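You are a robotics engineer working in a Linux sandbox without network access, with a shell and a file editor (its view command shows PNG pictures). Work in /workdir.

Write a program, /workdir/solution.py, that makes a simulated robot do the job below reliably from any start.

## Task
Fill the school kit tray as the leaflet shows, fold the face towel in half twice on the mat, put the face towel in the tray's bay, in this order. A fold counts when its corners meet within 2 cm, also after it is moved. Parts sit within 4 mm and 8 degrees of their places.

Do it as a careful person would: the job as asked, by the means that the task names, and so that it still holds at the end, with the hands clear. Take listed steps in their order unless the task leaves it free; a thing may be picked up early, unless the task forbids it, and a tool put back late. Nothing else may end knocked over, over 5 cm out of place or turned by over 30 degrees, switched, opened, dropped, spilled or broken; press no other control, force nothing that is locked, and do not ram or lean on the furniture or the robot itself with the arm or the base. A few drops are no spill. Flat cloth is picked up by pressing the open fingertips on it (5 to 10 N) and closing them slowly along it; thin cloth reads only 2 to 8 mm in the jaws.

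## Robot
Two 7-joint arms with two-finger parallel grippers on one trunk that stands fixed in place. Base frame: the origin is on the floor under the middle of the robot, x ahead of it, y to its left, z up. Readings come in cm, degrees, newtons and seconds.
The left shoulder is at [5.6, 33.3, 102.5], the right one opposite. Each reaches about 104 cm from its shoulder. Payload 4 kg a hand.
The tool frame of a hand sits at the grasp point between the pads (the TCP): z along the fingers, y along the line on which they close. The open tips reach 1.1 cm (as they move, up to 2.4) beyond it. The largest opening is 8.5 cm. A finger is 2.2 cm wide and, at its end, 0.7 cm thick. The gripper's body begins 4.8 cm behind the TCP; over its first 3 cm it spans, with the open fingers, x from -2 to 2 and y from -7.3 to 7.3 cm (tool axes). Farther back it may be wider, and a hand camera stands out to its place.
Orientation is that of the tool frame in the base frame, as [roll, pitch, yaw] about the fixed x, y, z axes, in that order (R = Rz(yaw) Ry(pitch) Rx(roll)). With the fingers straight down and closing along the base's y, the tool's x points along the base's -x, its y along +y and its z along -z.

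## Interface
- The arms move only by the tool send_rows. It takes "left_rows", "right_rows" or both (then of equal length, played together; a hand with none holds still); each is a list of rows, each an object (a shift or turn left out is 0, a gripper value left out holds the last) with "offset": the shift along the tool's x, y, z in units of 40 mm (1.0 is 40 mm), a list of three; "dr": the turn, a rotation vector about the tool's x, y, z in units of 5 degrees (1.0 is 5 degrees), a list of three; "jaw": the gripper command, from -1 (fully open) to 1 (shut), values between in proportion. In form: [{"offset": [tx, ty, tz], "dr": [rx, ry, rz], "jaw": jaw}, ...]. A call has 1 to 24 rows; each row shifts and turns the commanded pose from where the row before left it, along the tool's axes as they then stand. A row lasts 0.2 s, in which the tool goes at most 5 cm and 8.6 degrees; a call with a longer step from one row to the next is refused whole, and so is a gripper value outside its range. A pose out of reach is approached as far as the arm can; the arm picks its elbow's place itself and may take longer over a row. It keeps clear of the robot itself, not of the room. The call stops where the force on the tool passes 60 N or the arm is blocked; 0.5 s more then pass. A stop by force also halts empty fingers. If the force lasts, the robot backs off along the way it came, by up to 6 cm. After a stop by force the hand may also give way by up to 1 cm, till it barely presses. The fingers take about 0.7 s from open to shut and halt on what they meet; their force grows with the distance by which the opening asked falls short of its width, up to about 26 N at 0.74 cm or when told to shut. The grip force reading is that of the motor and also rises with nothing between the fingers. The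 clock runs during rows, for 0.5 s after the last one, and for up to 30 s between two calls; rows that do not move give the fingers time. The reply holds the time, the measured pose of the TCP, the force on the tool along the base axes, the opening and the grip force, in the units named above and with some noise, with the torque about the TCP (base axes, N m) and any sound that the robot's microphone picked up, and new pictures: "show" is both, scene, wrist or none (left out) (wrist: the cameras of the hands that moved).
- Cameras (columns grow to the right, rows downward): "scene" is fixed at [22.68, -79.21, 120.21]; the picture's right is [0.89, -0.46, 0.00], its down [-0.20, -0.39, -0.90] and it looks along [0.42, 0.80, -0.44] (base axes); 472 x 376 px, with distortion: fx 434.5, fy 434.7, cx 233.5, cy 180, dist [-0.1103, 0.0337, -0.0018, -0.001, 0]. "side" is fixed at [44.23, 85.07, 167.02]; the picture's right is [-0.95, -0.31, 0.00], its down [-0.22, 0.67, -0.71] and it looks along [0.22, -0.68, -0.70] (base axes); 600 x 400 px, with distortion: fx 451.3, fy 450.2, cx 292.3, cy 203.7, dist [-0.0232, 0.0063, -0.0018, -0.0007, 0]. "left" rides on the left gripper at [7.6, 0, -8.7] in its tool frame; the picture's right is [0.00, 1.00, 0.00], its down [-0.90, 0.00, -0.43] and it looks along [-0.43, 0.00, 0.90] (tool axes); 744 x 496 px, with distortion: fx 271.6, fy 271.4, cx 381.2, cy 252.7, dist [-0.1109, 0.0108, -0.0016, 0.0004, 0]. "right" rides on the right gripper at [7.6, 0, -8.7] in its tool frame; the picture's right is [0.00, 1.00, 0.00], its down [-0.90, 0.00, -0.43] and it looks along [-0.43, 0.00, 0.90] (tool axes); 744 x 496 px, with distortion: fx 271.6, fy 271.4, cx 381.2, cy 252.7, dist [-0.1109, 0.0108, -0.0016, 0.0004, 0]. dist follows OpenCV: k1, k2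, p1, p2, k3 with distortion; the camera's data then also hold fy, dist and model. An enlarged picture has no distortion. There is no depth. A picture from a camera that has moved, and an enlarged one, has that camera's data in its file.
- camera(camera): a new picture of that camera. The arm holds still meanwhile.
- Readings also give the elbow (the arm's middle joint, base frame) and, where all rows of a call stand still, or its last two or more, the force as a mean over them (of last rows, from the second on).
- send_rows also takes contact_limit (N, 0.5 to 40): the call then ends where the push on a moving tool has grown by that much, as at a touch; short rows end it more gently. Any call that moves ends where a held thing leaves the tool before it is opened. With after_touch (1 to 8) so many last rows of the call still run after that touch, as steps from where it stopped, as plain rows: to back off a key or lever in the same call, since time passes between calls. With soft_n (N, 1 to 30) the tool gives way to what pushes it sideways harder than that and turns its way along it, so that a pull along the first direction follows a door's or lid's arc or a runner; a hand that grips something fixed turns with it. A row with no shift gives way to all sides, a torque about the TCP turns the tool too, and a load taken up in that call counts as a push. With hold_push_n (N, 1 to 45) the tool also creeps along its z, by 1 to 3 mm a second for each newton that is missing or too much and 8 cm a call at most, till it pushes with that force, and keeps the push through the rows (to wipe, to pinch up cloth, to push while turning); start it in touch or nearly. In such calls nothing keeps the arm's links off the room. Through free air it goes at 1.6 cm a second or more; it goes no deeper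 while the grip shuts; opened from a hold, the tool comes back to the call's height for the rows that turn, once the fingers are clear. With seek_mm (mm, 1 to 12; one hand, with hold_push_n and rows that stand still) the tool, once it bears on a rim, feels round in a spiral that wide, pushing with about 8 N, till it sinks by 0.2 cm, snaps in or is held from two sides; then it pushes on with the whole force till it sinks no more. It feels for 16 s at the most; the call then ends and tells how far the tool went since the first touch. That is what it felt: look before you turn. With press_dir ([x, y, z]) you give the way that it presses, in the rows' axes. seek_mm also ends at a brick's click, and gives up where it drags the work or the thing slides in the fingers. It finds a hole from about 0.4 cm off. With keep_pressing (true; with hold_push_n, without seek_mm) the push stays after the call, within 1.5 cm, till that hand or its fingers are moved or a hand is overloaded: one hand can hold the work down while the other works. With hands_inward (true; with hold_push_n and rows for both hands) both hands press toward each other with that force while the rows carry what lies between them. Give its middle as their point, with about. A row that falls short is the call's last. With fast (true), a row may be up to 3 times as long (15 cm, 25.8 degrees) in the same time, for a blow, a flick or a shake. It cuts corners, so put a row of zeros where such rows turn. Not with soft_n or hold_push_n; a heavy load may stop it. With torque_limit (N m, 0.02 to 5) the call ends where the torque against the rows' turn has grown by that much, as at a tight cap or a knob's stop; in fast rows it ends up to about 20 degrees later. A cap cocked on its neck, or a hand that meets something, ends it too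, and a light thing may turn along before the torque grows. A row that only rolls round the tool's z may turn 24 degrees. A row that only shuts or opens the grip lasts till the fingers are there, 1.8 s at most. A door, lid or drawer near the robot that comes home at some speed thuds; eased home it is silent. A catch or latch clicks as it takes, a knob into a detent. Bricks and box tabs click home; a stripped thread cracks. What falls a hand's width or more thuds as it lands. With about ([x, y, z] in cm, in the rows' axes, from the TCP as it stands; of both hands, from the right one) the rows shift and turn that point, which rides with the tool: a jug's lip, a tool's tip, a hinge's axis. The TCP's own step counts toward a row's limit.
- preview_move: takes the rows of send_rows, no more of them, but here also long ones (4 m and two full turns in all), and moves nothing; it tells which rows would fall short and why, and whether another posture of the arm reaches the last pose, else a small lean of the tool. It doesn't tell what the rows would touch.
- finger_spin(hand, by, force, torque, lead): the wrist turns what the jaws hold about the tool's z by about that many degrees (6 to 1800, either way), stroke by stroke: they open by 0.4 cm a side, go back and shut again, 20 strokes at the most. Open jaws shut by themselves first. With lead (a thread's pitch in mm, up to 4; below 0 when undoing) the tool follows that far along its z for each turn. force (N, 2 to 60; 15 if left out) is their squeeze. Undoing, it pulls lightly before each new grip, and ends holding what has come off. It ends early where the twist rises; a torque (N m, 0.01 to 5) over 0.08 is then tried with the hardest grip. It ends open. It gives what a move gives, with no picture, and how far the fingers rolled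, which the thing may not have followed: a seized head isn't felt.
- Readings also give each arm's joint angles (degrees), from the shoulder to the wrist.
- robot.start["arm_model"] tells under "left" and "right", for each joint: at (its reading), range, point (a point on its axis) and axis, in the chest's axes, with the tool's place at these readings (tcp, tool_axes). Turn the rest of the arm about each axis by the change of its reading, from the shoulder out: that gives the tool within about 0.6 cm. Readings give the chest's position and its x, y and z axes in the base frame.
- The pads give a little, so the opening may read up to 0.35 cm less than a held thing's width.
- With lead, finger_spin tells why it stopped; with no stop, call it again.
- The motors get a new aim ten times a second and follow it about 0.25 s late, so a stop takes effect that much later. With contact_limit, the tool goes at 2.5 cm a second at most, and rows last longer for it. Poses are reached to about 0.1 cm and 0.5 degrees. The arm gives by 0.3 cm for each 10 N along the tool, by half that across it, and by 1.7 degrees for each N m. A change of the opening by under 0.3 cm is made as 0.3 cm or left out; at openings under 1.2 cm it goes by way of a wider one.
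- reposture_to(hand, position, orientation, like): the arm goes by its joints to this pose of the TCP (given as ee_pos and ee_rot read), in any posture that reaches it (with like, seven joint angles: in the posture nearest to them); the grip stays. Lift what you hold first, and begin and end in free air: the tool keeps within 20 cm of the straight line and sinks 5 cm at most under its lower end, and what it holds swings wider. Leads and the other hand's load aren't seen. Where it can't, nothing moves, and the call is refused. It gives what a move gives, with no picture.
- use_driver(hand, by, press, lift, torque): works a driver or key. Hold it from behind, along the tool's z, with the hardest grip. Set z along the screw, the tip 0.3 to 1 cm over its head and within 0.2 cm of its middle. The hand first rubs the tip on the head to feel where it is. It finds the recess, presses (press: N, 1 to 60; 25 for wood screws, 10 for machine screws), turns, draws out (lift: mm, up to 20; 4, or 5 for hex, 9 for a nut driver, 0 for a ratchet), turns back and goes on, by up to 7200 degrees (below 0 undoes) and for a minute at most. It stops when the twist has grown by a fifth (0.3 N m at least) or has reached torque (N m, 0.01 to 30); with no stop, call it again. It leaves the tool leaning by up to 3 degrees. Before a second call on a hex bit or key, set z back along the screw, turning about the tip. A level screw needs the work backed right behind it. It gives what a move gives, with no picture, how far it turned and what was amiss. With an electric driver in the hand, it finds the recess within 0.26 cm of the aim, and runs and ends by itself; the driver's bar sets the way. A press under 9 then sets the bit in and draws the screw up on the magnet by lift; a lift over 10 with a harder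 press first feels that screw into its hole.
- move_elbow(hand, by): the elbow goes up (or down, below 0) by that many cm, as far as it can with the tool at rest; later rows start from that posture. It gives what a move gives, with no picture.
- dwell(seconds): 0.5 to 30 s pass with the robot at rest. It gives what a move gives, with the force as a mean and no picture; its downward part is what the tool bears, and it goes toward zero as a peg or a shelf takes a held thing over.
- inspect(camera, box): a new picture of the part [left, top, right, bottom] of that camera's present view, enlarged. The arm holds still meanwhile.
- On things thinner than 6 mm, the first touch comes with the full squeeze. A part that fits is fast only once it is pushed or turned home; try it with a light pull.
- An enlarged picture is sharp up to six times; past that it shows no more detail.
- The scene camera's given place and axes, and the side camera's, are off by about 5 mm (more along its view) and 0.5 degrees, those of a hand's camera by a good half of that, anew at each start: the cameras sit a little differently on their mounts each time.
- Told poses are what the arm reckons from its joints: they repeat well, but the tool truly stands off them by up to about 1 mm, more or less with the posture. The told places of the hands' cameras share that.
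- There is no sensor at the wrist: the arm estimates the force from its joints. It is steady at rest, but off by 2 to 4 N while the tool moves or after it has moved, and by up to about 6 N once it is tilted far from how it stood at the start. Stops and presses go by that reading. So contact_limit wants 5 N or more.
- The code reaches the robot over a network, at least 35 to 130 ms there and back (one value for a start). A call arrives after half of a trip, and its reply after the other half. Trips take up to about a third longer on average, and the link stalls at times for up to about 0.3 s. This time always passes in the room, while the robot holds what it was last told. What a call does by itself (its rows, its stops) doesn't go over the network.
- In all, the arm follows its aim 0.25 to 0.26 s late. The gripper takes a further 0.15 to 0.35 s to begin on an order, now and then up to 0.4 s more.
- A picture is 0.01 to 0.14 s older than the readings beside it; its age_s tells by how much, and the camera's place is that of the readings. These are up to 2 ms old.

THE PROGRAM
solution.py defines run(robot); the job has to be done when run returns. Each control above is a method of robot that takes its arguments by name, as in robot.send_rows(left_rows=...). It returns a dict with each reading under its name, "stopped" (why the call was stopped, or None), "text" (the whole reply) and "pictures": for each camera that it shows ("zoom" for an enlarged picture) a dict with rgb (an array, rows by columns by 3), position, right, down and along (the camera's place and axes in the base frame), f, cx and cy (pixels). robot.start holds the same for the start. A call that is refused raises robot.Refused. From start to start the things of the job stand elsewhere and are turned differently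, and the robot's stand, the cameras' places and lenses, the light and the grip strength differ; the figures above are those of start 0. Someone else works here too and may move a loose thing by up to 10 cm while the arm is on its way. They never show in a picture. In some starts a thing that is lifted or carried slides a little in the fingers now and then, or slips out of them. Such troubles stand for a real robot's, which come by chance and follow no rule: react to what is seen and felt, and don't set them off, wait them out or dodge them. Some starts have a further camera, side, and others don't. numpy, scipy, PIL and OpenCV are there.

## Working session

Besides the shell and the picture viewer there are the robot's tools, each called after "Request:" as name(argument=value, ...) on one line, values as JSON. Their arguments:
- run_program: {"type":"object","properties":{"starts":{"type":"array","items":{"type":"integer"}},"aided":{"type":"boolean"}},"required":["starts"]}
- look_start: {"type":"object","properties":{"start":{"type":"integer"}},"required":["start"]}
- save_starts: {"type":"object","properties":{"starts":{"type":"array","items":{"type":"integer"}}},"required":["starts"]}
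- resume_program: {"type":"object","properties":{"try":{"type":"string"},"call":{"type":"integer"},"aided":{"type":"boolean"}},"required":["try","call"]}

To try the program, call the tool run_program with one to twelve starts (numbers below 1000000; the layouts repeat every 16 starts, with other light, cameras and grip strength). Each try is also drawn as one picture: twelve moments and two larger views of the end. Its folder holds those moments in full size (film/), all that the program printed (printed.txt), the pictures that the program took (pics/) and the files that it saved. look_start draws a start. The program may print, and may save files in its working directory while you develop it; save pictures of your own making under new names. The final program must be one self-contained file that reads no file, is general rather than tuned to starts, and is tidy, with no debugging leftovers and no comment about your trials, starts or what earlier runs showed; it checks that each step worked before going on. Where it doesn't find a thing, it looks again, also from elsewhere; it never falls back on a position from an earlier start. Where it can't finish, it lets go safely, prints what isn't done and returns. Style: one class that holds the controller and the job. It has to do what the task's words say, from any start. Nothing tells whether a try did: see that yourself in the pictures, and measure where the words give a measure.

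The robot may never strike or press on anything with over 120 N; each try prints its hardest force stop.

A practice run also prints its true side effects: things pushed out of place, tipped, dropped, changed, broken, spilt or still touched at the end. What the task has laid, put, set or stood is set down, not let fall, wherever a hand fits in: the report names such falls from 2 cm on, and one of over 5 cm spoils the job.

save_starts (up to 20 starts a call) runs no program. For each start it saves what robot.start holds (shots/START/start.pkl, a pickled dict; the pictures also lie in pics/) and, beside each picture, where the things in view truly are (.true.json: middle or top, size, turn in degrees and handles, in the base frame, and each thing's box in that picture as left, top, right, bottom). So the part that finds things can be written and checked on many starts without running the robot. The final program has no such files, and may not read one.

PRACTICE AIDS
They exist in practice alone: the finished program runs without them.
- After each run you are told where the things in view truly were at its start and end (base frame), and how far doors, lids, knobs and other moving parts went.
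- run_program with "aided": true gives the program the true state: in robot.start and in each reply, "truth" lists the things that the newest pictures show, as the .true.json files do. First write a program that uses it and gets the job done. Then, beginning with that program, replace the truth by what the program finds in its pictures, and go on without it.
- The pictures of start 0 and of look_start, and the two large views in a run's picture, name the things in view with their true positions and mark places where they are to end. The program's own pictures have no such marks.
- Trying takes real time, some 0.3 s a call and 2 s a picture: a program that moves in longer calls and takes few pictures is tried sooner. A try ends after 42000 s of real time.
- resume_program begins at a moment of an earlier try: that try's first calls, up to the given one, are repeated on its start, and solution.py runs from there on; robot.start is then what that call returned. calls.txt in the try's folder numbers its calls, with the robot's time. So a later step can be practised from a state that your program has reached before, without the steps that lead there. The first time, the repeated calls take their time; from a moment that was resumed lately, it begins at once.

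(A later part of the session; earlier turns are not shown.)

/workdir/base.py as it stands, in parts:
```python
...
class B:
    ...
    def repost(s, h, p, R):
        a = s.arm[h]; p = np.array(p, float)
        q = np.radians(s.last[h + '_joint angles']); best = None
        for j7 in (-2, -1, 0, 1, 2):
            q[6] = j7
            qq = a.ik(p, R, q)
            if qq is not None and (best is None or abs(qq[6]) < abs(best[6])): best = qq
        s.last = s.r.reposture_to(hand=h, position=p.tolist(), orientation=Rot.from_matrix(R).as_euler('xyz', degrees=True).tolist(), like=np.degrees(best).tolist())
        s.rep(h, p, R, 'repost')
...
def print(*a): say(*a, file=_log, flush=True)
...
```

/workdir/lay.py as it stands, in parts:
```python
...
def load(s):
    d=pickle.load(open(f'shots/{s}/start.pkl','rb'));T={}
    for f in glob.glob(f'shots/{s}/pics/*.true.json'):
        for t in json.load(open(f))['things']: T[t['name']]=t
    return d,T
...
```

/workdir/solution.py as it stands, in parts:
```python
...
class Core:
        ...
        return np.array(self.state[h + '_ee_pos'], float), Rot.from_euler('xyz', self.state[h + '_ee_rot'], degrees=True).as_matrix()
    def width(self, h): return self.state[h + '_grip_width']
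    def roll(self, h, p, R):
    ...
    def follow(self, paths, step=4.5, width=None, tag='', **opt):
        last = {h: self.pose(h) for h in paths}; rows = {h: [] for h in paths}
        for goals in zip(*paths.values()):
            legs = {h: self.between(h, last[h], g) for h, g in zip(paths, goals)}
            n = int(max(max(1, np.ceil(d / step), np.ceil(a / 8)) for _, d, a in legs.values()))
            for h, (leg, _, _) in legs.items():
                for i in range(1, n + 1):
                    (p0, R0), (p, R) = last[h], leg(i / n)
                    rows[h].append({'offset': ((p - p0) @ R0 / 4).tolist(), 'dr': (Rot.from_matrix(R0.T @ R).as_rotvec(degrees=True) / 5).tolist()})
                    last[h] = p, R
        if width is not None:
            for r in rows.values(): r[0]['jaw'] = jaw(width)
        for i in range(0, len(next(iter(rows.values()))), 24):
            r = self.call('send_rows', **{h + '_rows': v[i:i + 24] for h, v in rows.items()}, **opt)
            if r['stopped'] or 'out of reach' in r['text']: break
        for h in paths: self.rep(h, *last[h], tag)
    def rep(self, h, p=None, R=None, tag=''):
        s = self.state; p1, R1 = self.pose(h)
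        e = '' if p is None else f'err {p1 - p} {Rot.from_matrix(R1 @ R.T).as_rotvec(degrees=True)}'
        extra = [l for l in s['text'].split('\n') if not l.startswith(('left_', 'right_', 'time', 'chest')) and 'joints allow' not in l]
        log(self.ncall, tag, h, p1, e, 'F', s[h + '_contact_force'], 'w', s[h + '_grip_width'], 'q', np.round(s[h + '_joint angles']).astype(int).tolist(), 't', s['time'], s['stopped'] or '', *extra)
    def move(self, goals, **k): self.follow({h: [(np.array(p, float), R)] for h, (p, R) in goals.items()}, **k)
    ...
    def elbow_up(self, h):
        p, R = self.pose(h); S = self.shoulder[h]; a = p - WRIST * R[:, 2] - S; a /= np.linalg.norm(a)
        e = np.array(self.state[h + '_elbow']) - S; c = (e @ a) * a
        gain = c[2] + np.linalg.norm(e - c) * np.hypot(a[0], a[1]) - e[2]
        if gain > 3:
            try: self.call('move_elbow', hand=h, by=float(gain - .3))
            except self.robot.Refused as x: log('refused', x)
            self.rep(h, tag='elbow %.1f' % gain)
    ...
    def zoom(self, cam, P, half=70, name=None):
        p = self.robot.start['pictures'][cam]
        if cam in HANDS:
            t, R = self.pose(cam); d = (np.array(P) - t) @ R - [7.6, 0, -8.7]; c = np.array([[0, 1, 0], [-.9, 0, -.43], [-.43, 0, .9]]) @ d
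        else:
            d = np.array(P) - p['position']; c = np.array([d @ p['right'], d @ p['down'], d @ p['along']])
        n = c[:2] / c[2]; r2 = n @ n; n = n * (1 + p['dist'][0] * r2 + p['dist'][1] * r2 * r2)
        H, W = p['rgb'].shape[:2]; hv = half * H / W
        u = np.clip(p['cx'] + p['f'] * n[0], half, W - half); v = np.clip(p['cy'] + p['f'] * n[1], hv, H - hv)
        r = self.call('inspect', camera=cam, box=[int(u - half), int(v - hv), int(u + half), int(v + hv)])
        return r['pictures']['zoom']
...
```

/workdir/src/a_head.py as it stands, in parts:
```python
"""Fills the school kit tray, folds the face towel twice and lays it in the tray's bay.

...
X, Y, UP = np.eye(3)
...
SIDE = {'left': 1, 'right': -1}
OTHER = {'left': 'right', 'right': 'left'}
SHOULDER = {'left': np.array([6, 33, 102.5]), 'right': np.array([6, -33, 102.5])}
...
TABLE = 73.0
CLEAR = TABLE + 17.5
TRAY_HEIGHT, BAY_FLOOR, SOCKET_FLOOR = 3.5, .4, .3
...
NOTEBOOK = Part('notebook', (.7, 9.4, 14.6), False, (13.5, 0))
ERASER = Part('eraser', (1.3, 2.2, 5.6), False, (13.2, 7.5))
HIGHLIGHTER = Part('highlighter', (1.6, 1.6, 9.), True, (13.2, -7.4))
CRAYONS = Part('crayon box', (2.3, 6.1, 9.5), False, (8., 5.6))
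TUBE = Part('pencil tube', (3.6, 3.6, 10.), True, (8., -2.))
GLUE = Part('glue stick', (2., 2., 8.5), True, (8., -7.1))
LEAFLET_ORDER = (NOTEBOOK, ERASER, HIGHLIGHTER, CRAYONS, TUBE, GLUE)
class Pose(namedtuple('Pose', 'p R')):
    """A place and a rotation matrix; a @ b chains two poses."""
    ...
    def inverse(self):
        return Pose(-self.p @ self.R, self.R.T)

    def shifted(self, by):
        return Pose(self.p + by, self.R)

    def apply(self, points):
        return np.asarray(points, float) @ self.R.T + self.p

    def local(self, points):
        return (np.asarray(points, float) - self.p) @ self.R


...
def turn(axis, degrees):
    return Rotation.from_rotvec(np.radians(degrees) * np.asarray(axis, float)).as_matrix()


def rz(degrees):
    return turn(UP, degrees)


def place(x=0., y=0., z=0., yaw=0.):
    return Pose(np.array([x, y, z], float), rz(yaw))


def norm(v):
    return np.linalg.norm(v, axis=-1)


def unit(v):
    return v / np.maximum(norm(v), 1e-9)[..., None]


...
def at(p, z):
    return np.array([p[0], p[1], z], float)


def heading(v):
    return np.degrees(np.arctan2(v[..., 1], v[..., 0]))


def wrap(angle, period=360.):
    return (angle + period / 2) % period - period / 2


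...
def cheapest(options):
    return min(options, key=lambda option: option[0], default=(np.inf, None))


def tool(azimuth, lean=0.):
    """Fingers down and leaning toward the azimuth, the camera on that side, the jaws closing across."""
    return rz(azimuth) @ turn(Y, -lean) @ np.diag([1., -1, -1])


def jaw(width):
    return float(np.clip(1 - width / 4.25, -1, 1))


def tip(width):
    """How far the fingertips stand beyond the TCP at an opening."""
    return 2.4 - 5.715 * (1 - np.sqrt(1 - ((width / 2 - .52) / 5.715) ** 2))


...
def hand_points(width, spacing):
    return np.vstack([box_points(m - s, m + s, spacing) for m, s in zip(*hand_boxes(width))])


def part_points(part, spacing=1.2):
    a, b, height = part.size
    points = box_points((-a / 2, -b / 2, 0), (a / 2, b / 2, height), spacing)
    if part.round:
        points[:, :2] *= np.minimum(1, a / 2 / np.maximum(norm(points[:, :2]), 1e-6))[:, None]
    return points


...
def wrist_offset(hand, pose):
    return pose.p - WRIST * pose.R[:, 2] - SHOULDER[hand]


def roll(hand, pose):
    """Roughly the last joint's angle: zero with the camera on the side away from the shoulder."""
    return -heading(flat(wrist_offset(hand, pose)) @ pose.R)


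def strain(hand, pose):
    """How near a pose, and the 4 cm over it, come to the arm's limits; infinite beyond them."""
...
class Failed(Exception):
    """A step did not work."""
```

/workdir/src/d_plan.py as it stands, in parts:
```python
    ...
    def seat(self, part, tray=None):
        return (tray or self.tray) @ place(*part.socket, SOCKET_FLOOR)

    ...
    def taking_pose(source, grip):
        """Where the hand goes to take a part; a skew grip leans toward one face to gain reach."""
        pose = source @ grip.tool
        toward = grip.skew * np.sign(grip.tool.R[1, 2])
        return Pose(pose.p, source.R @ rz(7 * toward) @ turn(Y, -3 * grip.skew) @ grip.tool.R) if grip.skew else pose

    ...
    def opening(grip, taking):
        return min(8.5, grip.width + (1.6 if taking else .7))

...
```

```bash
cd /workdir/src; cat > b_move.py <<'E'

class KitPacker:
    """The controller of both arms, and the job."""

    def __init__(self, robot):
        self.robot = robot
        self.state = dict(robot.start)
        self.bench = self.tray = self.stand = None
        self.places = {}
        self.load = {hand: np.zeros((0, 3)) for hand in HANDS}

    # ------------------------------------------------------------------ moving

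    def call(self, control, **arguments):
        reply = getattr(self.robot, control)(**arguments)
        self.state.update(reply)
        return reply

    def pose(self, hand):
        return Pose(np.array(self.state[hand + '_ee_pos'], float),
                    Rotation.from_euler('xyz', self.state[hand + '_ee_rot'], degrees=True).as_matrix())

    def width(self, hand):
        return self.state[hand + '_grip_width']

    def force(self, hand):
        return np.array(self.state[hand + '_contact_force'], float)

    @staticmethod
    def line(hand, start, end, step=4.6):
        """Poses from start to end, a row apart; the tool rolls the way that keeps its last joint in range."""
        axis = np.cross(start.R[:, 2], end.R[:, 2])
        swing = np.degrees(np.arctan2(norm(axis), start.R[:, 2] @ end.R[:, 2]))
        wanted = roll(hand, end) - roll(hand, start)
        twist = wanted + wrap(heading(end.R[:, 0] @ turn(unit(axis), swing) @ start.R) - wanted)
        count = int(max(norm(end.p - start.p) / step, np.hypot(swing, twist) / 7.5)) + 1
        return [Pose(start.p + t * (end.p - start.p), turn(unit(axis), swing * t) @ start.R @ rz(twist * t))
                for t in np.arange(1, count + 1) / count]

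    def rows(self, hand, path):
        rows, last = [], self.pose(hand)
        for pose in path:
            change = last.inverse() @ pose
            vector = Rotation.from_matrix(change.R).as_rotvec(degrees=True)
            count = int(max(norm(change.p) / 4.95, norm(vector) / 8.5)) + 1
            for i in range(count):
                offset = Rotation.from_rotvec(-vector * i / count, degrees=True).apply(change.p / count)
                rows.append({'offset': (offset / 4).tolist(), 'dr': (vector / count / 5).tolist()})
            last = pose
        return rows

    def follow(self, paths, width=None, **options):
        """Plays paths of one or both hands together; tells whether they ran to their end."""
        rows = {hand: self.rows(hand, path) for hand, path in paths.items()}
        count = max(map(len, rows.values()))
        for some in rows.values():
            some += [{} for _ in range(count - len(some))]
            if width is not None:
                some[0]['jaw'] = jaw(width)
        for i in range(0, count, 24):
            reply = self.call('send_rows', **{hand + '_rows': some[i:i + 24] for hand, some in rows.items()}, **options)
            if reply['stopped'] or 'out of reach' in reply['text']:
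                return False
        return True

    def move(self, goals, step=4.6, **options):
        return self.follow({hand: self.line(hand, self.pose(hand), goal, step) for hand, goal in goals.items()}, **options)

    def grip(self, hand, width):
        self.call('send_rows', **{hand + '_rows': [{'jaw': jaw(width)}]})

    def lowest(self, hand, pose):
        """The lowest point of the hand and its load."""
        points = pose.apply(np.vstack([hand_points(self.width(hand), 50.), self.load[hand]]))
        return points[points[:, 2].argmin()]

    def raised(self, hand, pose, level):
        return pose.shifted(max(0., level - self.lowest(hand, pose)[2]) * UP)

    def within_reach(self, hand, pose):
        """Leans a pose about its lowest point till the arm reaches it."""
        for _ in range(40):
            offset = wrist_offset(hand, pose)
            if norm(offset) < 72.6:
                break
            pivot = self.lowest(hand, pose)
            lean = turn(unit(np.cross(offset, offset + SHOULDER[hand] - pivot)), 1.)
            pose = Pose(pivot + lean @ (pose.p - pivot), lean @ pose.R)
        return pose

    def route(self, hand, goal, level=CLEAR):
        """A path straight up, across above everything on the bench, and straight down to the goal."""
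        start = self.pose(hand)
        top, over = self.raised(hand, start, level), self.raised(hand, goal, level)
        path = self.line(hand, start, top, 3.) + [self.raised(hand, pose, level) for pose in self.line(hand, top, over)]
        path += self.line(hand, over, over) + self.line(hand, over, goal, 3.)
        return [self.within_reach(hand, pose) for pose in path[:-1]] + [goal]

    def travel(self, hand, goal, width=None):
        """Takes a hand to a pose over the top of everything, in another posture of the arm if need be."""
        if self.follow({hand: self.route(hand, goal)}, width=width):
            return
        for pose in (self.pose(hand), goal):
            high = self.within_reach(hand, self.raised(hand, pose, CLEAR + 5))
            if pose is goal:
                self.reposture(hand, high)
            else:
                self.move({hand: high})
        if not self.follow({hand: self.route(hand, goal)}, width=width):
            raise Failed('the %s arm cannot get there' % hand)

    def reposture(self, hand, pose):
        """Goes by the joints to a pose, with the elbow up and the wrist unwound."""
        like = [-SIDE[hand] * heading(wrist_offset(hand, pose)), 45, 0, 70, 0, 45, SIDE[hand] * roll(hand, pose)]
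        try:
            self.call('reposture_to', hand=hand, position=pose.p.tolist(), like=[float(angle) for angle in like],
                      orientation=Rotation.from_matrix(pose.R).as_euler('xyz', degrees=True).tolist())
        except self.robot.Refused:
            pass

    def elbow_up(self, hand, slack):
        along = unit(wrist_offset(hand, self.pose(hand)))
        elbow = np.array(self.state[hand + '_elbow']) - SHOULDER[hand]
        centre = (elbow @ along) * along
        gain = centre[2] + norm(elbow - centre) * norm(along[:2]) - elbow[2]
        if gain > slack:
            try:
                self.call('move_elbow', hand=hand, by=float(gain - .5))
            except self.robot.Refused:
                pass

    @staticmethod
    def rest_pose(hand):
        return Pose(np.array([43, 52 * SIDE[hand], 100.]), tool(0, 10))

    def park(self, hand):
        if norm(self.pose(hand).p - self.rest_pose(hand).p) > 2:
            self.travel(hand, self.rest_pose(hand))
            self.elbow_up(hand, 6)
E
cat > e_parts.py <<'E'

    # ------------------------------------------------------------------ filling the tray

    def shift_tray(self, goal):
        """Slides the tray to a pose, holding the front wall of its bay."""
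        def wall(tray, side):
            return tray @ Pose(np.array([-14.8, 0, 1.4 + tip(0)]), tool(90 * side))

        _, (hand, side) = cheapest((strain(hand, wall(self.tray, side)) + strain(hand, wall(goal, side)), (hand, side))
                                   for hand in HANDS for side in (-1, 1))
        self.park(OTHER[hand])
        for _ in range(4):
            self.travel(hand, wall(self.tray, side).shifted(9 * UP), width=2.6)
            self.measure_tray(hand)
            if norm(self.tray.p - goal.p) < 1.5 and abs(wrap(heading(self.tray.R[:, 0]) - heading(goal.R[:, 0]))) < 5:
                return
            self.move({hand: wall(self.tray, side).shifted(3 * UP)})
            if not self.move({hand: wall(self.tray, side)}, contact_limit=12):
                continue
            self.grip(hand, 0)
            if self.width(hand) > .1:
                self.move({hand: wall(goal, side)}, step=1.)
                self.tray = goal
            self.grip(hand, 2.6)
        raise Failed('the tray does not slide')

    def hover(self, hand, pose):
        """A pose right over another, from which the hand looks without touching anything."""
        tops = [where.apply(part_points(part, 50.))[:, 2].max() for part, where in self.places.items()
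                if norm((where.p - pose.p)[:2]) < 17]
        return self.raised(hand, pose.shifted(2 * UP), max(tops + [TABLE + 6]) + 1.5)

    def take(self, part, leg):
        """Looks at a part from close by, takes it and lifts it off; returns the leg with the grip as taken."""
        hand, grip = leg.hand, leg.grip
        likeness = self.places[part].inverse() @ leg.source
        self.travel(hand, self.hover(hand, self.taking_pose(leg.source, grip)), width=self.opening(grip, True))
        self.measure_part(part, hand)
        goal = self.taking_pose(self.places[part] @ likeness, grip)
        over = goal.shifted(3.6 * UP)
        here = self.pose(hand)
        level = Pose(at(goal.p, here.p[2]), goal.R)
        self.follow({hand: self.line(hand, here, level, 1.) + self.line(hand, level, over, 2.)})
        if not self.move({hand: goal}, contact_limit=12):
            raise Failed('the hand met something on its way to the ' + part.name)
        self.grip(hand, grip.width - .7)
        if abs(self.width(hand) - grip.width + .15) > .45:
            self.grip(hand, self.opening(grip, True))
            raise Failed('the jaws missed the ' + part.name)
        del self.places[part]
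        self.load[hand] = grip.tool.local(part_points(part, 50.))
        self.move({hand: self.pose(hand).shifted((4 if part is NOTEBOOK else 1.5) * UP)}, step=.8)

    def let_go(self, part, hand, grip):
        self.places[part] = self.pose(hand) @ grip.tool.inverse()
        self.load[hand] = np.zeros((0, 3))
        self.grip(hand, self.opening(grip, False))
        self.move({hand: self.pose(hand).shifted(3.6 * UP)}, step=1.2)

    def stand_down(self, part, leg):
        """Stands the held part upright on a level surface."""
        hand = leg.hand
        self.travel(hand, (leg.target @ leg.grip.tool).shifted(4.5 * UP))
        grip = self.measure_held(part, hand, leg.grip)
        goal = leg.target @ grip.tool
        self.move({hand: goal.shifted(.7 * UP)}, step=1.5)
        self.move({hand: goal.shifted(.03 * UP)}, step=.2, contact_limit=8)
        self.let_go(part, hand, grip)

    def pass_on(self, part, leg, following):
        """Passes the held notebook to the other hand."""
        giver, taker = leg.hand, following.hand
        self.travel(giver, leg.target @ leg.grip.tool)
        grip = self.measure_held(part, giver, leg.grip)
        self.move({giver: leg.target @ grip.tool})
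        goal = self.pose(giver) @ grip.tool.inverse() @ following.grip.tool
        back = goal.shifted(-6 * goal.R[:, 2])
        self.travel(taker, back.shifted(-8 * SIDE[giver] * Y), width=3.)
        if not (self.move({taker: back}, step=2.) and self.move({taker: goal}, contact_limit=12)):
            raise Failed('the hands do not meet')
        self.grip(taker, 0)
        if self.width(taker) < .25:
            raise Failed('the jaws missed the ' + part.name)
        self.load[taker], self.load[giver] = following.grip.tool.local(part_points(part, 50.)), np.zeros((0, 3))
        self.grip(giver, 3.)
        here = self.pose(giver)
        clear = here.shifted(-6 * here.R[:, 2])
        self.follow({giver: self.line(giver, here, clear, 1.5) + self.line(giver, clear, clear.shifted(8 * SIDE[giver] * Y))})

    def settle(self, hand, goal, grip):
        """Moves to a pose, and corrects till the foot of the held part is where that puts it."""
        foot = grip.tool.inverse()
        for _ in range(3):
            self.move({hand: goal}, step=1.)
            if norm((self.pose(hand) @ foot).p - (goal @ foot).p) < .04:
                break

    def insert(self, part, leg):
        """Lowers the held part into its socket."""
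        hand, grip = leg.hand, leg.grip
        likeness = self.seat(part).inverse() @ leg.target
        depth = TRAY_HEIGHT - SOCKET_FLOOR
        self.travel(hand, (leg.target @ grip.tool).shifted((depth + 2.5) * UP))
        grip = self.measure_held(part, hand, grip)
        self.measure_tray(hand, part)
        goal = self.seat(part) @ likeness @ grip.tool
        self.settle(hand, goal.shifted((depth + .4) * UP), grip)
        before = self.force(hand)[2]
        self.move({hand: goal.shifted((depth - .4) * UP)}, step=.2)
        if self.force(hand)[2] - before > 5:
            self.call('send_rows', **{hand + '_rows': [{}] * 3}, hold_push_n=8, seek_mm=5, press_dir=(-goal.R[2]).tolist())
            goal = Pose(at(self.pose(hand).p, goal.p[2]), goal.R)
        self.move({hand: goal.shifted(.15 * UP)}, step=.5, contact_limit=10)
        self.let_go(part, hand, grip)

    def put_in(self, part):
        _, legs = self.plan(part, self.tray, self.places)
        if legs is None:
            raise Failed('no hand can take the ' + part.name)
        for i, leg in enumerate(legs):
            self.park(OTHER[leg.hand])
            if not len(self.load[leg.hand]):
                self.take(part, leg)
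            if leg is legs[-1]:
                self.insert(part, leg)
            elif part is NOTEBOOK:
                self.pass_on(part, leg, legs[i + 1])
            else:
                self.stand_down(part, leg)
E
cat > dev.py <<'E'


import pickle, time, builtins
np.set_printoptions(suppress=True, precision=2, linewidth=220)
_log = open('log.txt', 'w')
def log(*a): builtins.print(*a, file=_log, flush=True)
TRUE = {NOTEBOOK: 'yellow squared notebook', ERASER: 'eraser', HIGHLIGHTER: 'highlighter', CRAYONS: 'crayon box', TUBE: 'pencil tube', GLUE: 'glue stick'}
def txt(pose): return '%s yaw %.1f tilt %.1f' % (pose.p, heading(pose.R[:, 0]), np.degrees(np.arccos(min(1, pose.R[2, 2]))))
class Logged(KitPacker):
    n = 0; tag = ''
    def __init__(self, robot):
        super().__init__(robot); self.shots = []; self.t0 = time.time(); self.known = {}; self.note(robot.start)
    def note(self, r):
        for t in r.get('truth', []): self.known[t['name']] = t
    def call(self, control, **a):
        self.n += 1
        try: r = super().call(control, **a)
        except self.robot.Refused as e:
            log(self.n, control, 'REFUSED', e); raise
        self.note(r)
        extra = [l for l in r['text'].split('\n') if not l.startswith(('left_', 'right_', 'time', 'chest', 'truth')) and 'joints allow' not in l]
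        for h in HANDS:
            if h + '_rows' in a or a.get('hand') == h:
                s = self.state
                log(self.n, 't%.0f' % s['time'], control[:4], len(a.get(h + '_rows', [])), h[0].upper(), self.pose(h).p, 'F', s[h + '_contact_force'], 'w', s[h + '_grip_width'], s[h + '_grip_force'], 'q', np.round(s[h + '_joint angles']).astype(int).tolist(), r['stopped'] or '', *extra)
        for cam, p in (r.get('pictures') or {}).items():
            self.shots.append(dict(n=self.n, cam=cam, of=a.get('camera', cam), box=a.get('box'), tag=self.tag, pic={k: v for k, v in p.items() if k != 'rgb'}, truth=r.get('truth'),
                                   poses={h: tuple(self.pose(h)) for h in HANDS}, widths={h: self.width(h) for h in HANDS}, tray=self.tray and tuple(self.tray),
                                   places={q.name: tuple(v) for q, v in self.places.items()}, extra=getattr(self, 'extra', None)))
            pickle.dump(self.shots, open('shots.pkl', 'wb'))
            log(self.n, 'picture', cam, self.tag)
        return r
    def follow(self, paths, **k):
        ok = super().follow(paths, **k)
        for h, p in paths.items():
            e = p[-1].inverse() @ self.pose(h)
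            a = Rotation.from_matrix(e.R).as_rotvec(degrees=True) @ p[-1].R.T
            log('      err', self.pose(h).p - p[-1].p, a)
        return ok
    def plan(self, part, tray, places):
        c, legs = super().plan(part, tray, places)
        log('PLAN', part.name, '%.0f' % c, ' + '.join('%s lean %d az %d->%d skew %g' % (l.hand, l.grip.lean, heading((l.source @ l.grip.tool).R[:, 1]) + 90, heading((l.target @ l.grip.tool).R[:, 1]) + 90, l.grip.skew) for l in legs or []))
        return c, legs
E
cat > aid1.py <<'E'
class Aided(Logged):
    def zoom(self, hand, points, margin=12):
        p = self.robot.start['pictures'][hand]
        c = (self.pose(hand).local(points) - [7.6, 0, -8.7]) @ np.array([[0, 1, 0], [-.9, 0, -.43], [-.43, 0, .9]]).T
        n = c[:, :2] / c[:, 2:]; r2 = (n * n).sum(1)[:, None]; uv = n * (1 + p['dist'][0] * r2 + p['dist'][1] * r2 * r2) * p['f'] + [p['cx'], p['cy']]
        lo, hi = uv.min(0) - margin, uv.max(0) + margin; half = min(330, max(62, (hi - lo)[0] / 2, (hi - lo)[1] * .75)); hv = half / 1.5
        u = np.clip((lo + hi)[0] / 2, half, 744 - half); v = np.clip((lo + hi)[1] / 2, hv, 496 - hv)
        self.call('inspect', camera=hand, box=[int(u - half), int(v - hv), int(u + half), int(v + hv)])
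    def true_pose(self, part):
        t = self.known[TRUE[part]]
        return place(*t['centre'][:2], t['centre'][2] - part.size[2] / 2, t['yaw'] + 90)
    def true_tray(self):
        b = self.known["tray's bay"]; return place(*b['top'][:2], TABLE, b['yaw'] + 90) @ place(5)
    def measure_tray(self, hand, part=None):
        self.tag = 'tray ' + (part.name if part else '')
        if part: self.zoom(hand, self.tray.apply([[5, -10, 3.5], [15, -10, 3.5], [15, 10, 3.5], [5, 10, 3.5]]))
        else: self.call('camera', camera=hand)
        self.tray = self.true_tray(); log('   tray', txt(self.tray))
    def measure_part(self, part, hand):
        self.tag = 'part ' + part.name
        self.call('camera', camera=hand)
        self.zoom(hand, self.places[part].apply(part_points(part, 50.)), 25)
        old = self.places[part]; new = self.true_pose(part); log('   ', part.name, txt(old), '->', txt(new), self.known[TRUE[part]])
        d = wrap(heading(new.R[:, 0]) - heading(old.R[:, 0]), 180)
        self.places[part] = Pose(at(new.p, new.p[2]), rz(heading(old.R[:, 0]) + (0 if part.round else d)))
        if norm(new.p - old.p) > 2: self.places[part] = new; raise Failed('moved')
    def measure_held(self, part, hand, grip):
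        self.tag = 'held ' + part.name; self.extra = tuple(grip.tool)
        where = self.pose(hand) @ grip.tool.inverse()
        self.call('camera', camera=hand)
        self.zoom(hand, where.apply(part_points(part, 50.)), 25)
        t = self.known[TRUE[part]]; d = np.array(t['centre']) - where.apply([0, 0, part.size[2] / 2])
        log('   HELD', part.name, 'off', d, 'tool', d @ self.pose(hand).R, 'tilt', t['tilt'], 'yaw', wrap(t['yaw'] + 90 - heading(where.R[:, 0]), 180), 'w', self.width(hand))
        if self.width(hand) < grip.width - .5: raise Failed('lost')
        if norm(d) > .15: return grip._replace(tool=where.shifted(d).inverse() @ self.pose(hand))
        return grip
    def survey(self):
        for v in (56, 74):
            self.travel('left', self.within_reach('left', self.bench @ Pose(np.array([-16, v, 25.]), tool(0, 28))))
            self.tag = 'survey'; self.call('camera', camera='left')
        self.places.update({p: self.true_pose(p) for p in LEAFLET_ORDER})
    def go(self):
        self.move({h: Pose(np.array([46, 28 * SIDE[h], 107.]), tool(0, 25)) for h in HANDS})
        for h in HANDS:
            self.elbow_up(h, 4); self.tag = 'first'; self.call('camera', camera=h)
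        self.bench = self.tray = self.true_tray()
        self.survey(); self.stand = self.places[NOTEBOOK].shifted(-.3 * UP)
        self.shift_tray(self.bench @ place(-11))
        for part in LEAFLET_ORDER:
            for k in range(2):
                try:
                    self.put_in(part); break
                except Failed as e:
                    log('FAILED', e); print('failed', e)
                    if str(e) != 'moved':
                        for h in HANDS:
                            if len(self.load[h]): self.grip(h, 8); self.load[h] = np.zeros((0, 3))
                        break
            h = min(HANDS, key=lambda h: norm(self.pose(h).p - self.tray.p))
            self.tag = 'after ' + part.name
            self.travel(h, self.within_reach(h, self.raised(h, self.pose(h), CLEAR))); self.call('camera', camera=h)
            t = self.known[TRUE[part]]; self.tray = self.true_tray(); e = self.seat(part).local(t['centre']) - [0, 0, part.size[2] / 2]
            log('RESULT', part.name, e, t['tilt'], t['yaw']); print(part.name[:2], e.round(1), end=' ')
        self.shift_tray(self.bench)
        for h in HANDS: self.park(h)
        print('calls', self.n, 'sim', self.state['time'], 'real', round(time.time() - self.t0))
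def run(robot):
    Aided(robot).go()
E
cd /workdir; cat src/a_head.py src/b_move.py src/d_plan.py src/e_parts.py src/dev.py src/aid1.py > solution.py; python -c "import ast;ast.parse(open('solution.py').read())"
```

```text
(no output)
```

Request:
run_program(starts=[0], aided=true)

```text
start 0: the program ran to its end; ended at 291 s after 191 calls; force stops 2, the hardest at 68 N; side effects: none; picture: runs/014_start0/film.png
truly, at the start (base frame, cm): crayon box middle [63.2, 43.5, 77.7], turned 84.0 degrees; yellow squared notebook middle [75.3, 21.7, 80.6], turned -58.0 degrees; eraser middle [67.9, 23.2, 75.8], turned -79.0 degrees; pencil tube middle [59.0, 19.3, 78.0], turned -161.0 degrees; glue stick middle [66.3, 35.3, 77.2], turned -83.0 degrees; highlighter middle [61.1, 25.2, 77.5], turned -78.0 degrees; face towel middle [72.7, -2.7, 73.3], its own corners [[55.6, 11.4, 73.3], [58.6, -18.7, 73.4], [88.8, -16.3, 73.3], [85.9, 13.8, 73.6]], 100% lying open; mat top [71.6, 0.5, 73.0], turned -90.0 degrees; tray's bay top [65.6, -31.0, 73.4], turned -90.0 degrees; tall riser middle [18.0, 85.5, 79.0], turned 0.0 degrees; purple notebook pack middle [17.5, 93.5, 83.9], turned 0.0 degrees; blue notebook pack middle [17.5, 99.5, 83.9], turned 0.0 degrees
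truly, at the end (base frame, cm): crayon box middle [66.9, -30.1, 78.1], turned -64.0 degrees; yellow squared notebook middle [84.1, -29.7, 80.3], turned -90.0 degrees; eraser middle [90.9, -36.5, 73.6], turned 49.0 degrees; pencil tube middle [78.4, -33.3, 78.4], turned -180.0 degrees; glue stick middle [78.4, -38.5, 77.6], turned -80.0 degrees; highlighter middle [83.6, -38.8, 77.9], turned -100.0 degrees; face towel middle [72.7, -2.7, 73.3], its own corners [[55.6, 11.4, 73.3], [58.6, -18.7, 73.4], [88.8, -16.3, 73.3], [85.9, 13.8, 73.6]], 100% lying open; mat top [71.6, 0.5, 73.0], turned -90.0 degrees; tray's bay top [65.6, -31.2, 73.4], turned -90.0 degrees; left steel cupboard door middle [70.7, -78.8, 92.0], turned to 0.0 degrees (shut 0.0, open 105.0)
truly, parts that move: left steel cupboard door turns from 0 (shut) to 105 (open) degrees: 0 at the start, 0 to 0 on the way, 0 at the end
no [ 0.1  1.9 -0.2] er [ 1.1  0.2 10.9] hi [0.  0.  0.1] failed lost
cr [-11.7  -4.8   0. ] pe [0.  0.  0.1] gl [-0.1  0.1  0. ] calls 191 sim 290.6 real 765
```

```bash
cd /workdir; grep -v '^      err' runs/014_start0/log.txt | cut -c1-230 | sed -n '1,150p'
```

```text
1 t6 send 24 L [ 45.64  29.53 106.76] F [0.1, 0.3, 0.2] w 8.52 0.2 q [-31, -4, -35, 110, 0, 49, -11] 
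1 t6 send 24 R [ 45.78 -27.59 107.03] F [0.2, 3.0, -1.3] w 8.52 0.0 q [-18, -3, -27, 109, 3, 49, -4] 
2 t6 send 1 L [ 45.99  27.96 106.99] F [-1.2, -0.5, 0.4] w 8.52 0.0 q [-29, -4, -37, 110, 2, 48, -9] 
2 t6 send 1 R [ 46.01 -28.   107.02] F [0.3, 0.5, -0.7] w 8.52 0.1 q [-19, -3, -27, 110, 3, 48, -10] 
3 picture left first
4 picture right first
5 t8 send 6 L [54.52 24.97 97.98] F [0.2, 0.2, 0.4] w 8.52 0.1 q [-14, 16, -34, 112, 32, 32, -40] 
6 picture left survey
7 t10 send 7 L [54.7  43.07 98.01] F [-0.7, -0.8, -0.6] w 8.52 0.0 q [-50, 18, -43, 110, 14, 28, 1] 
8 picture left survey
9 t12 send 7 L [ 42.91  51.96 100.09] F [0.7, 0.0, 0.6] w 8.52 0.1 q [-66, 16, -44, 102, 8, 57, 20] 
10 t17 send 17 R [ 55.85 -30.96  85.87] F [1.4, 1.4, 0.7] w 2.59 0.0 q [-19, 42, -36, 90, 28, 56, 64] 
11 picture right tray 
   tray [ 70.6 -31.   73. ] yaw 0.0 tilt 0.0
12 t18 send 2 R [ 55.78 -31.05  79.68] F [0.9, 1.1, 0.3] w 2.59 0.1 q [-18, 47, -32, 94, 32, 48, 62] 
13 t20 send 1 R [ 55.8  -31.01  76.77] F [0.9, 0.6, 1.0] w 2.59 0.1 q [-16, 50, -31, 94, 34, 45, 61] 
14 t21 send 1 R [ 55.82 -31.02  76.87] F [1.3, 0.6, 0.0] w 0.41 23.0 q [-16, 50, -31, 94, 34, 45, 61] 
15 t24 send 12 R [ 44.88 -31.08  76.81] F [3.5, 0.3, 3.0] w 0.41 23.2 q [-16, 41, -28, 117, 37, 31, 52] 
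16 t26 send 1 R [ 44.78 -31.01  76.68] F [1.2, 0.1, 0.6] w 2.59 0.0 q [-16, 41, -27, 117, 37, 31, 52] 
17 t28 send 11 R [ 44.76 -31.03  85.76] F [1.3, 0.2, 0.9] w 2.59 0.0 q [-25, 32, -39, 112, 28, 46, 60] 
18 picture right tray 
   tray [ 59.6 -31.   73. ] yaw 0.0 tilt 0.0
PLAN notebook 11 left lean 42 az -58->-60 skew 0 + right lean -15 az -60->270 skew 0
19 t35 send 18 R [ 43.13 -52.11  99.96] F [1.2, 1.0, -0.2] w 2.59 0.0 q [-49, 13, -22, 102, 0, 57, 28] 
20 t39 send 13 L [73.39 24.88 90.91] F [-0.9, -0.8, -0.9] w 2.33 0.0 q [-36, 62, -60, 74, 20, 41, 52] 
21 picture left part notebook
22 picture zoom part notebook
    notebook [75.3 21.7 73.3] yaw 32.0 tilt 0.0 -> [75.3 21.7 73.3] yaw 32.0 tilt 0.0 {'name': 'yellow squared notebook', 'centre': [75.3, 21.7, 80.6], 'size': [9.4, 14.6, 0.7], 'yaw': -58.0, 'tilt': 90, 'foot_top_z': [73.3, 87.9]
23 t40 send 2 L [73.37 24.9  90.93] F [-0.9, -0.5, -1.0] w 2.33 0.1 q [-36, 62, -60, 75, 20, 41, 52] 
24 t42 send 1 L [73.35 24.8  87.46] F [1.2, -0.8, -0.2] w 2.33 0.0 q [-36, 65, -59, 76, 21, 37, 54] 
25 t44 send 1 L [73.31 24.8  87.5 ] F [0.4, -0.7, 0.7] w 0.72 25.9 q [-36, 65, -59, 76, 21, 37, 54] 
26 t45 send 6 L [73.31 24.79 91.46] F [-0.6, -1.0, -2.8] w 0.72 25.8 q [-36, 62, -60, 74, 19, 41, 53] 
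27 t49 send 17 L [50.03  3.24 95.07] F [-0.3, -0.3, -1.5] w 0.72 26.2 q [-20, 32, -55, 117, 13, 8, 26] 
28 picture left held notebook
29 picture zoom held notebook
   HELD notebook off [ 0.01  0.08 -0.16] tool [-0.15 -0.05  0.08] tilt 90 yaw 0.13295730062714028 w 0.72
30 t50 send 1 L [50.25  3.13 95.25] F [-0.3, -0.4, -2.8] w 0.72 25.8 q [-20, 32, -55, 116, 13, 8, 26] 
31 t54 send 13 R [ 54.34 -12.08 101.07] F [1.0, -0.1, 0.6] w 3.0 0.1 q [15, 34, 1, 68, -15, 82, -72] 
32 t55 send 4 R [ 54.48  -4.15 100.87] F [0.9, 0.1, 0.6] w 3.0 0.1 q [23, 38, 1, 61, -15, 83, -80] 
33 t58 send 2 R [53.73 -2.74 95.19] F [1.6, 0.2, 1.8] w 3.0 0.1 q [24, 39, 0, 69, -16, 74, -80] 
34 t60 send 1 R [53.72 -2.75 95.2 ] F [1.1, 0.0, 1.9] w 0.72 25.9 q [24, 39, 0, 69, -16, 74, -80] 
35 t61 send 1 L [50.24  3.14 95.3 ] F [-0.9, -1.2, -2.1] w 3.05 0.0 q [-20, 32, -55, 116, 13, 8, 26] 
36 t63 send 7 L [48.12 14.65 99.84] F [0.0, -1.1, -1.0] w 3.05 0.0 q [-55, 34, -80, 119, 11, 22, 38] 
37 t66 send 13 L [42.9  51.93 99.99] F [-1.1, 0.0, -0.1] w 3.05 0.1 q [-74, 20, -57, 102, 16, 58, 12] 
38 t70 send 18 R [ 73.14 -34.23  93.31] F [0.2, 0.5, 1.6] w 0.72 25.7 q [-6, 59, 8, 32, -21, 91, -80] 
39 picture right held notebook
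40 picture zoom held notebook
   HELD notebook off [-0.17 -0.18 -0.21] tool [0.23 0.17 0.16] tilt 90 yaw 0.05176400517989066 w 0.72
41 picture zoom tray notebook
   tray [ 59.6 -31.   73. ] yaw 0.0 tilt 0.0
42 t72 send 3 R [ 73.22 -33.96  91.2 ] F [0.0, 1.2, 0.5] w 0.72 25.5 q [-6, 60, 8, 34, -21, 88, -79] 
43 t72 send 1 R [ 73.27 -34.13  91.39] F [1.1, 0.9, 0.3] w 0.72 25.4 q [-6, 60, 8, 34, -21, 89, -79] 
44 t73 send 1 R [ 73.26 -33.96  91.26] F [0.3, 1.5, 0.2] w 0.72 25.8 q [-6, 60, 8, 34, -21, 88, -79] 
45 t74 send 4 R [ 73.28 -34.03  90.68] F [0.2, 2.1, 4.0] w 0.72 25.6 q [-6, 60, 8, 35, -21, 88, -79] 
46 t76 send 6 R [ 73.32 -33.99  90.6 ] F [0.8, 1.4, 1.9] w 0.72 25.3 q [-6, 60, 7, 34, -21, 88, -79] stopped in row 3 (right hand): the force on the tool changed by as much as was asked; the commanded pose now lies on the row's li
47 t77 send 1 R [ 73.26 -34.09  90.6 ] F [1.2, 1.5, 1.4] w 1.44 0.0 q [-6, 61, 7, 34, -21, 89, -79] 
48 t78 send 3 R [ 73.23 -34.07  94.2 ] F [0.9, 1.0, 0.0] w 1.44 0.0 q [-6, 60, 7, 28, -21, 95, -81] 
49 t80 send 4 R [ 73.22 -34.05  94.2 ] F [1.0, 1.0, 0.3] w 1.44 0.0 q [-6, 61, 7, 28, -21, 95, -81] 
50 picture right after notebook
RESULT notebook [ 0.1  1.9 -0.2] 90 -90.0
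PLAN eraser 20 left lean 27 az 10->-45 skew 0 + right lean -30 az 44->89 skew 0
51 t84 send 16 R [ 43.   -51.97  99.89] F [0.2, 0.5, 0.1] w 1.44 0.1 q [-36, 12, -5, 104, -5, 56, 33] 
52 t88 send 14 L [67.34 23.09 87.04] F [-1.3, -0.2, 0.7] w 3.84 0.0 q [0, 41, -24, 94, 54, 34, -68] 
53 picture left part eraser
54 picture zoom part eraser
    eraser [67.9 23.2 73. ] yaw 11.0 tilt 0.0 -> [67.9 23.2 73. ] yaw 11.0 tilt 0.0 {'name': 'eraser', 'centre': [67.9, 23.2, 75.8], 'size': [2.2, 1.3, 5.6], 'yaw': -79.0, 'tilt': 0, 'foot_top_z': [73.0, 78.6]}
55 t90 send 4 L [67.33 23.09 82.83] F [-0.4, -1.2, 0.3] w 3.84 0.1 q [3, 44, -19, 96, 58, 28, -74] 
56 t92 send 1 L [67.4  23.11 79.34] F [-0.8, -0.4, 0.7] w 3.84 0.0 q [5, 47, -16, 96, 64, 25, -80] 
57 t94 send 1 L [67.4  23.12 79.36] F [-0.6, -0.3, 0.8] w 2.11 15.4 q [5, 47, -16, 96, 64, 25, -80] 
58 t94 send 2 L [67.37 23.12 80.89] F [-0.7, -0.8, -0.2] w 2.11 15.8 q [4, 46, -18, 96, 61, 27, -78] 
59 t100 send 24 L [ 55.53 -29.19  84.24] F [0.9, -0.5, -1.9] w 2.11 15.9 q [39, 66, -41, 51, 53, 50, -33] 
60 picture left held eraser
61 picture zoom held eraser
   HELD eraser off [ 0.01 -0.03 -0.53] tool [-0.22  0.01  0.48] tilt 1 yaw -0.3184046977331718 w 2.11
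62 t101 send 3 L [ 55.09 -29.1   80.89] F [1.1, -0.6, -0.6] w 2.11 15.6 q [39, 67, -39, 54, 55, 46, -36] 
63 t103 send 4 L [ 55.3  -29.14  80.27] F [0.7, -1.2, -1.0] w 2.11 16.1 q [39, 68, -38, 53, 54, 46, -36] 
64 t104 send 1 L [ 55.29 -29.15  80.28] F [0.7, -1.2, -0.8] w 2.88 0.0 q [39, 68, -38, 53, 54, 46, -36] 
65 t105 send 3 L [ 55.27 -29.07  83.87] F [-0.1, -0.5, -0.8] w 2.88 0.1 q [39, 65, -40, 52, 52, 49, -34] 
66 t110 send 24 L [ 43.27  51.96 100.11] F [-0.8, 0.2, 0.1] w 2.83 0.1 q [-76, 22, -62, 102, 19, 59, 10] 
67 t114 send 15 R [ 56.1  -29.11  83.06] F [0.6, 1.1, 0.9] w 2.93 0.0 q [9, 58, -11, 61, 23, 89, 22] 
68 picture right part eraser
69 picture zoom part eraser
    eraser [ 55.69 -29.56  73.43] yaw -44.7 tilt 0.2 -> [ 55.7 -29.6  73.4] yaw -45.0 tilt 0.0 {'name': 'eraser', 'centre': [55.7, -29.6, 76.2], 'size': [2.2, 1.3, 5.6], 'yaw': -135.0, 'tilt': 0, 'foot_top_z': [73.4, 79.0]}
70 t115 send 2 R [ 56.03 -29.15  83.35] F [1.3, 0.1, 0.5] w 2.93 0.1 q [8, 58, -12, 62, 23, 89, 22] 
71 t117 send 1 R [ 56.02 -29.15  79.67] F [0.6, 0.0, 1.6] w 2.93 0.0 q [8, 61, -12, 63, 24, 86, 20] 
72 t119 send 1 R [ 56.03 -29.15  79.67] F [0.7, 0.0, 2.1] w 1.27 19.4 q [8, 61, -12, 63, 24, 85, 20] 
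73 t120 send 2 R [ 56.01 -29.17  81.2 ] F [1.3, 0.6, -0.4] w 1.27 19.9 q [8, 59, -13, 63, 24, 87, 21] 
74 t124 send 18 R [ 73.09 -23.02  87.49] F [-1.9, 4.8, 33.8] w 1.25 21.8 q [20, 73, -10, 20, 39, 99, 68] 
75 picture right held eraser
76 picture zoom held eraser
   HELD eraser off [-0.17  0.69  3.02] tool [-0.98 -0.1  -2.95] tilt 90 yaw 89.27338913356238 w 1.25
77 picture zoom tray eraser
   tray [ 59.6 -31.   73. ] yaw 0.0 tilt 0.0
78 t127 send 8 R [ 73.6  -22.44  83.93] F [-1.3, 1.4, 5.7] w 0.91 10.9 q [18, 72, -12, 25, 36, 92, 66] stopped in row 8 (right hand): the force on the tool passed its limit at 68 N (the readings are from after the stop); the comma
79 t129 send 4 R [ 73.8  -22.78  84.  ] F [-0.9, 0.6, 3.2] w 0.91 9.4 q [18, 72, -10, 26, 36, 91, 65] stopped in row 4 (right hand): the arm was blocked (hand on something outside); the commanded pose is now the measured one stops
80 t131 send 4 R [ 73.79 -22.91  83.9 ] F [0.1, 5.2, 46.5] w 0.91 9.6 q [18, 72, -10, 26, 36, 91, 65]  stops so far: 2, the hardest at 68 N
81 t133 send 24 R [ 74.01 -22.95  83.96] F [-0.2, 0.7, 4.6] w 0.91 9.6 q [18, 72, -10, 26, 36, 91, 66] stopped in row 9 (right hand): the force on the tool passed its limit at 64 N (the readings are from after the stop); the comma
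82 t134 send 15 R [ 74.12 -22.92  83.97] F [-0.6, 0.3, 3.4] w 0.91 9.9 q [18, 73, -10, 24, 36, 92, 66] stopped in row 3 (right hand): the force on the tool changed by as much as was asked; the commanded pose now lies on the row's 
83 t135 send 1 R [ 74.06 -22.94  84.03] F [0.2, 0.3, 3.2] w 2.04 0.0 q [18, 73, -10, 24, 36, 92, 66]  stops so far: 3, the hardest at 68 N
84 t136 send 3 R [ 74.03 -22.96  87.43] F [0.8, 0.4, 0.0] w 2.04 0.1 q [19, 72, -9, 20, 36, 97, 69]  stops so far: 3, the hardest at 68 N
85 t138 send 5 R [ 73.96 -22.99  93.35] F [0.1, -0.2, 0.0] w 2.04 0.1 q [19, 68, -9, 18, 36, 100, 72]  stops so far: 3, the hardest at 68 N
86 picture right after eraser
RESULT eraser [ 1.1  0.2 10.9] 90 121.0
PLAN highlighter 4 right lean 27 az 71->45 skew 0
87 t143 send 16 R [60.83 24.62 87.07] F [0.4, 0.6, -0.2] w 3.24 0.1 q [33, 64, -27, 44, 13, 52, 26]  stops so far: 3, the hardest at 68 N
88 picture right part highlighter
89 picture zoom part highlighter
    highlighter [61.1 25.2 73. ] yaw 12.0 tilt 0.0 -> [61.1 25.2 73. ] yaw 12.0 tilt 0.0 {'name': 'highlighter', 'centre': [61.1, 25.2, 77.5], 'size': [1.6, 1.6, 9.0], 'yaw': -78.0, 'tilt': 0, 'foot_top_z': [73.0, 82.0]}
90 t144 send 3 R [60.9  24.69 84.97] F [0.7, 1.0, 0.7] w 3.24 0.2 q [33, 65, -26, 44, 13, 50, 26]  stops so far: 3, the hardest at 68 N
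91 t146 send 1 R [60.88 24.66 81.44] F [0.1, 0.9, 0.7] w 3.24 0.0 q [33, 67, -26, 46, 13, 46, 26]  stops so far: 3, the hardest at 68 N
92 t148 send 1 R [60.96 24.71 81.54] F [0.3, 1.2, 2.8] w 1.61 18.1 q [32, 67, -26, 46, 13, 46, 27]  stops so far: 3, the hardest at 68 N
93 t149 send 2 R [60.92 24.64 83.01] F [0.6, 0.2, 0.0] w 1.61 17.9 q [33, 66, -26, 45, 12, 48, 27]  stops so far: 3, the hardest at 68 N
94 t154 send 24 R [ 72.18 -38.81  93.12] F [-0.1, 0.0, -1.1] w 1.61 18.2 q [-31, 48, -31, 68, 0, 53, 56]  stops so far: 3, the hardest at 68 N
95 t155 send 2 R [ 72.2  -38.82  87.39] F [-0.1, 0.8, 0.3] w 1.61 18.0 q [-31, 52, -31, 72, 1, 46, 58]  stops so far: 3, the hardest at 68 N
96 picture right held highlighter
97 picture zoom held highlighter
   HELD highlighter off [ 0.    0.02 -0.06] tool [-0.01 -0.02  0.06] tilt 0 yaw -60.7 w 1.61
98 picture zoom tray highlighter
   tray [ 59.6 -31.   73. ] yaw 0.0 tilt 0.0
99 t157 send 3 R [ 72.43 -38.75  85.28] F [0.6, 0.8, 1.5] w 1.61 17.0 q [-30, 54, -30, 72, 1, 44, 59]  stops so far: 3, the hardest at 68 N
100 t157 send 1 R [ 72.45 -38.74  85.41] F [0.4, 1.1, 0.6] w 1.61 17.9 q [-30, 54, -30, 72, 1, 44, 59]  stops so far: 3, the hardest at 68 N
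101 t158 send 1 R [ 72.4  -38.85  85.3 ] F [-0.4, 1.5, 0.2] w 1.61 18.1 q [-30, 54, -30, 72, 1, 44, 59]  stops so far: 3, the hardest at 68 N
102 t160 send 4 R [ 72.42 -38.72  84.56] F [0.2, 1.6, -0.2] w 1.61 17.5 q [-30, 54, -30, 72, 1, 43, 59]  stops so far: 3, the hardest at 68 N
103 t161 send 6 R [ 72.44 -38.8   81.92] F [0.0, 0.8, 0.2] w 1.61 17.5 q [-30, 56, -30, 73, 2, 40, 60]  stops so far: 3, the hardest at 68 N
104 t163 send 1 R [ 72.44 -38.83  81.91] F [0.8, 0.7, 0.3] w 2.28 0.0 q [-30, 56, -30, 73, 2, 40, 60]  stops so far: 3, the hardest at 68 N
105 t164 send 3 R [ 72.38 -38.83  85.52] F [0.4, 0.2, -0.9] w 2.28 0.1 q [-30, 53, -30, 72, 1, 44, 59]  stops so far: 3, the hardest at 68 N
106 t166 send 6 R [ 72.39 -38.84  93.07] F [0.8, 1.1, -0.6] w 2.28 0.2 q [-30, 48, -31, 67, 0, 54, 57]  stops so far: 3, the hardest at 68 N
107 picture right after highlighter
RESULT highlighter [0.  0.  0.1] 0 -105.0
PLAN crayon box 11 left lean 27 az 83->-60 skew 0 + right lean 20 az 29->0 skew 0
108 t170 send 11 R [ 42.93 -51.96 100.03] F [0.6, 2.0, -1.4] w 2.28 0.0 q [-45, 12, -16, 103, -2, 57, 29]  stops so far: 3, the hardest at 68 N
109 t174 send 17 L [63.1  43.   86.52] F [-0.8, 0.7, 2.2] w 3.96 0.1 q [0, 46, -6, 79, 37, 60, -109]  stops so far: 3, the hardest at 68 N
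110 picture left part crayon box
111 picture zoom part crayon box
    crayon box [63.2  43.5  72.95] yaw 174.0 tilt 0.0 -> [63.2  43.5  72.95] yaw 174.0 tilt 0.0 {'name': 'crayon box', 'centre': [63.2, 43.5, 77.7], 'size': [6.1, 2.3, 9.5], 'yaw': 84.0, 'tilt': 0, 'foot_top_z': [73.0, 82.5]}
112 t175 send 2 L [63.14 42.99 85.44] F [-0.6, 1.0, 2.6] w 3.96 0.1 q [1, 46, -6, 80, 37, 59, -110]  stops so far: 3, the hardest at 68 N
113 t177 send 1 L [63.18 43.01 81.89] F [-1.8, -0.8, 2.9] w 3.96 0.1 q [1, 50, -6, 81, 39, 56, -113]  stops so far: 3, the hardest at 68 N
114 t178 send 1 L [63.18 43.   81.89] F [-1.7, -0.8, 2.9] w 2.28 20.5 q [1, 50, -6, 81, 39, 56, -113]  stops so far: 3, the hardest at 68 N
115 t179 send 2 L [63.14 42.95 83.41] F [-1.7, 0.1, -0.2] w 2.28 20.0 q [1, 48, -6, 80, 38, 57, -112]  stops so far: 3, the hardest at 68 N
116 t185 send 24 L [ 56.44 -21.93  99.54] F [-1.4, -0.7, -1.4] w 2.28 19.8 q [32, 55, -45, 44, 38, 69, -17]  stops so far: 3, the hardest at 68 N
117 t187 send 8 L [ 55.71 -29.11  86.61] F [0.2, -0.7, -1.5] w 2.28 19.4 q [35, 65, -44, 49, 44, 51, -10]  stops so far: 3, the hardest at 68 N
118 picture left held crayon box
119 picture zoom held crayon box
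   HELD crayon box off [-0.06 -0.03  0.05] tool [ 0.02  0.07 -0.04] tilt 0 yaw -0.30951276584801235 w 2.28
120 t188 send 3 L [ 55.23 -28.96  83.04] F [0.8, 0.3, -1.5] w 2.28 19.9 q [35, 67, -42, 52, 46, 47, -11]  stops so far: 3, the hardest at 68 N
121 t190 send 4 L [ 55.34 -29.04  82.25] F [1.0, 0.2, -0.8] w 2.28 19.7 q [35, 67, -42, 53, 46, 45, -12]  stops so far: 3, the hardest at 68 N
122 t191 send 1 L [ 55.29 -29.08  82.28] F [0.9, 0.2, -0.6] w 3.0 0.0 q [35, 67, -42, 53, 46, 45, -12]  stops so far: 3, the hardest at 68 N
123 t193 send 3 L [ 55.32 -29.06  85.92] F [0.2, -0.1, -1.6] w 3.0 0.1 q [35, 65, -42, 51, 44, 49, -11]  stops so far: 3, the hardest at 68 N
124 t198 send 23 L [ 43.32  52.03 100.02] F [-0.1, -0.8, 0.8] w 3.0 0.1 q [-71, 19, -52, 102, 13, 58, 15]  stops so far: 3, the hardest at 68 N
125 t201 send 11 R [ 55.46 -29.6   86.91] F [0.7, 0.5, 0.0] w 7.73 0.0 q [-21, 30, -25, 110, 6, 24, 26]  stops so far: 3, the hardest at 68 N
```

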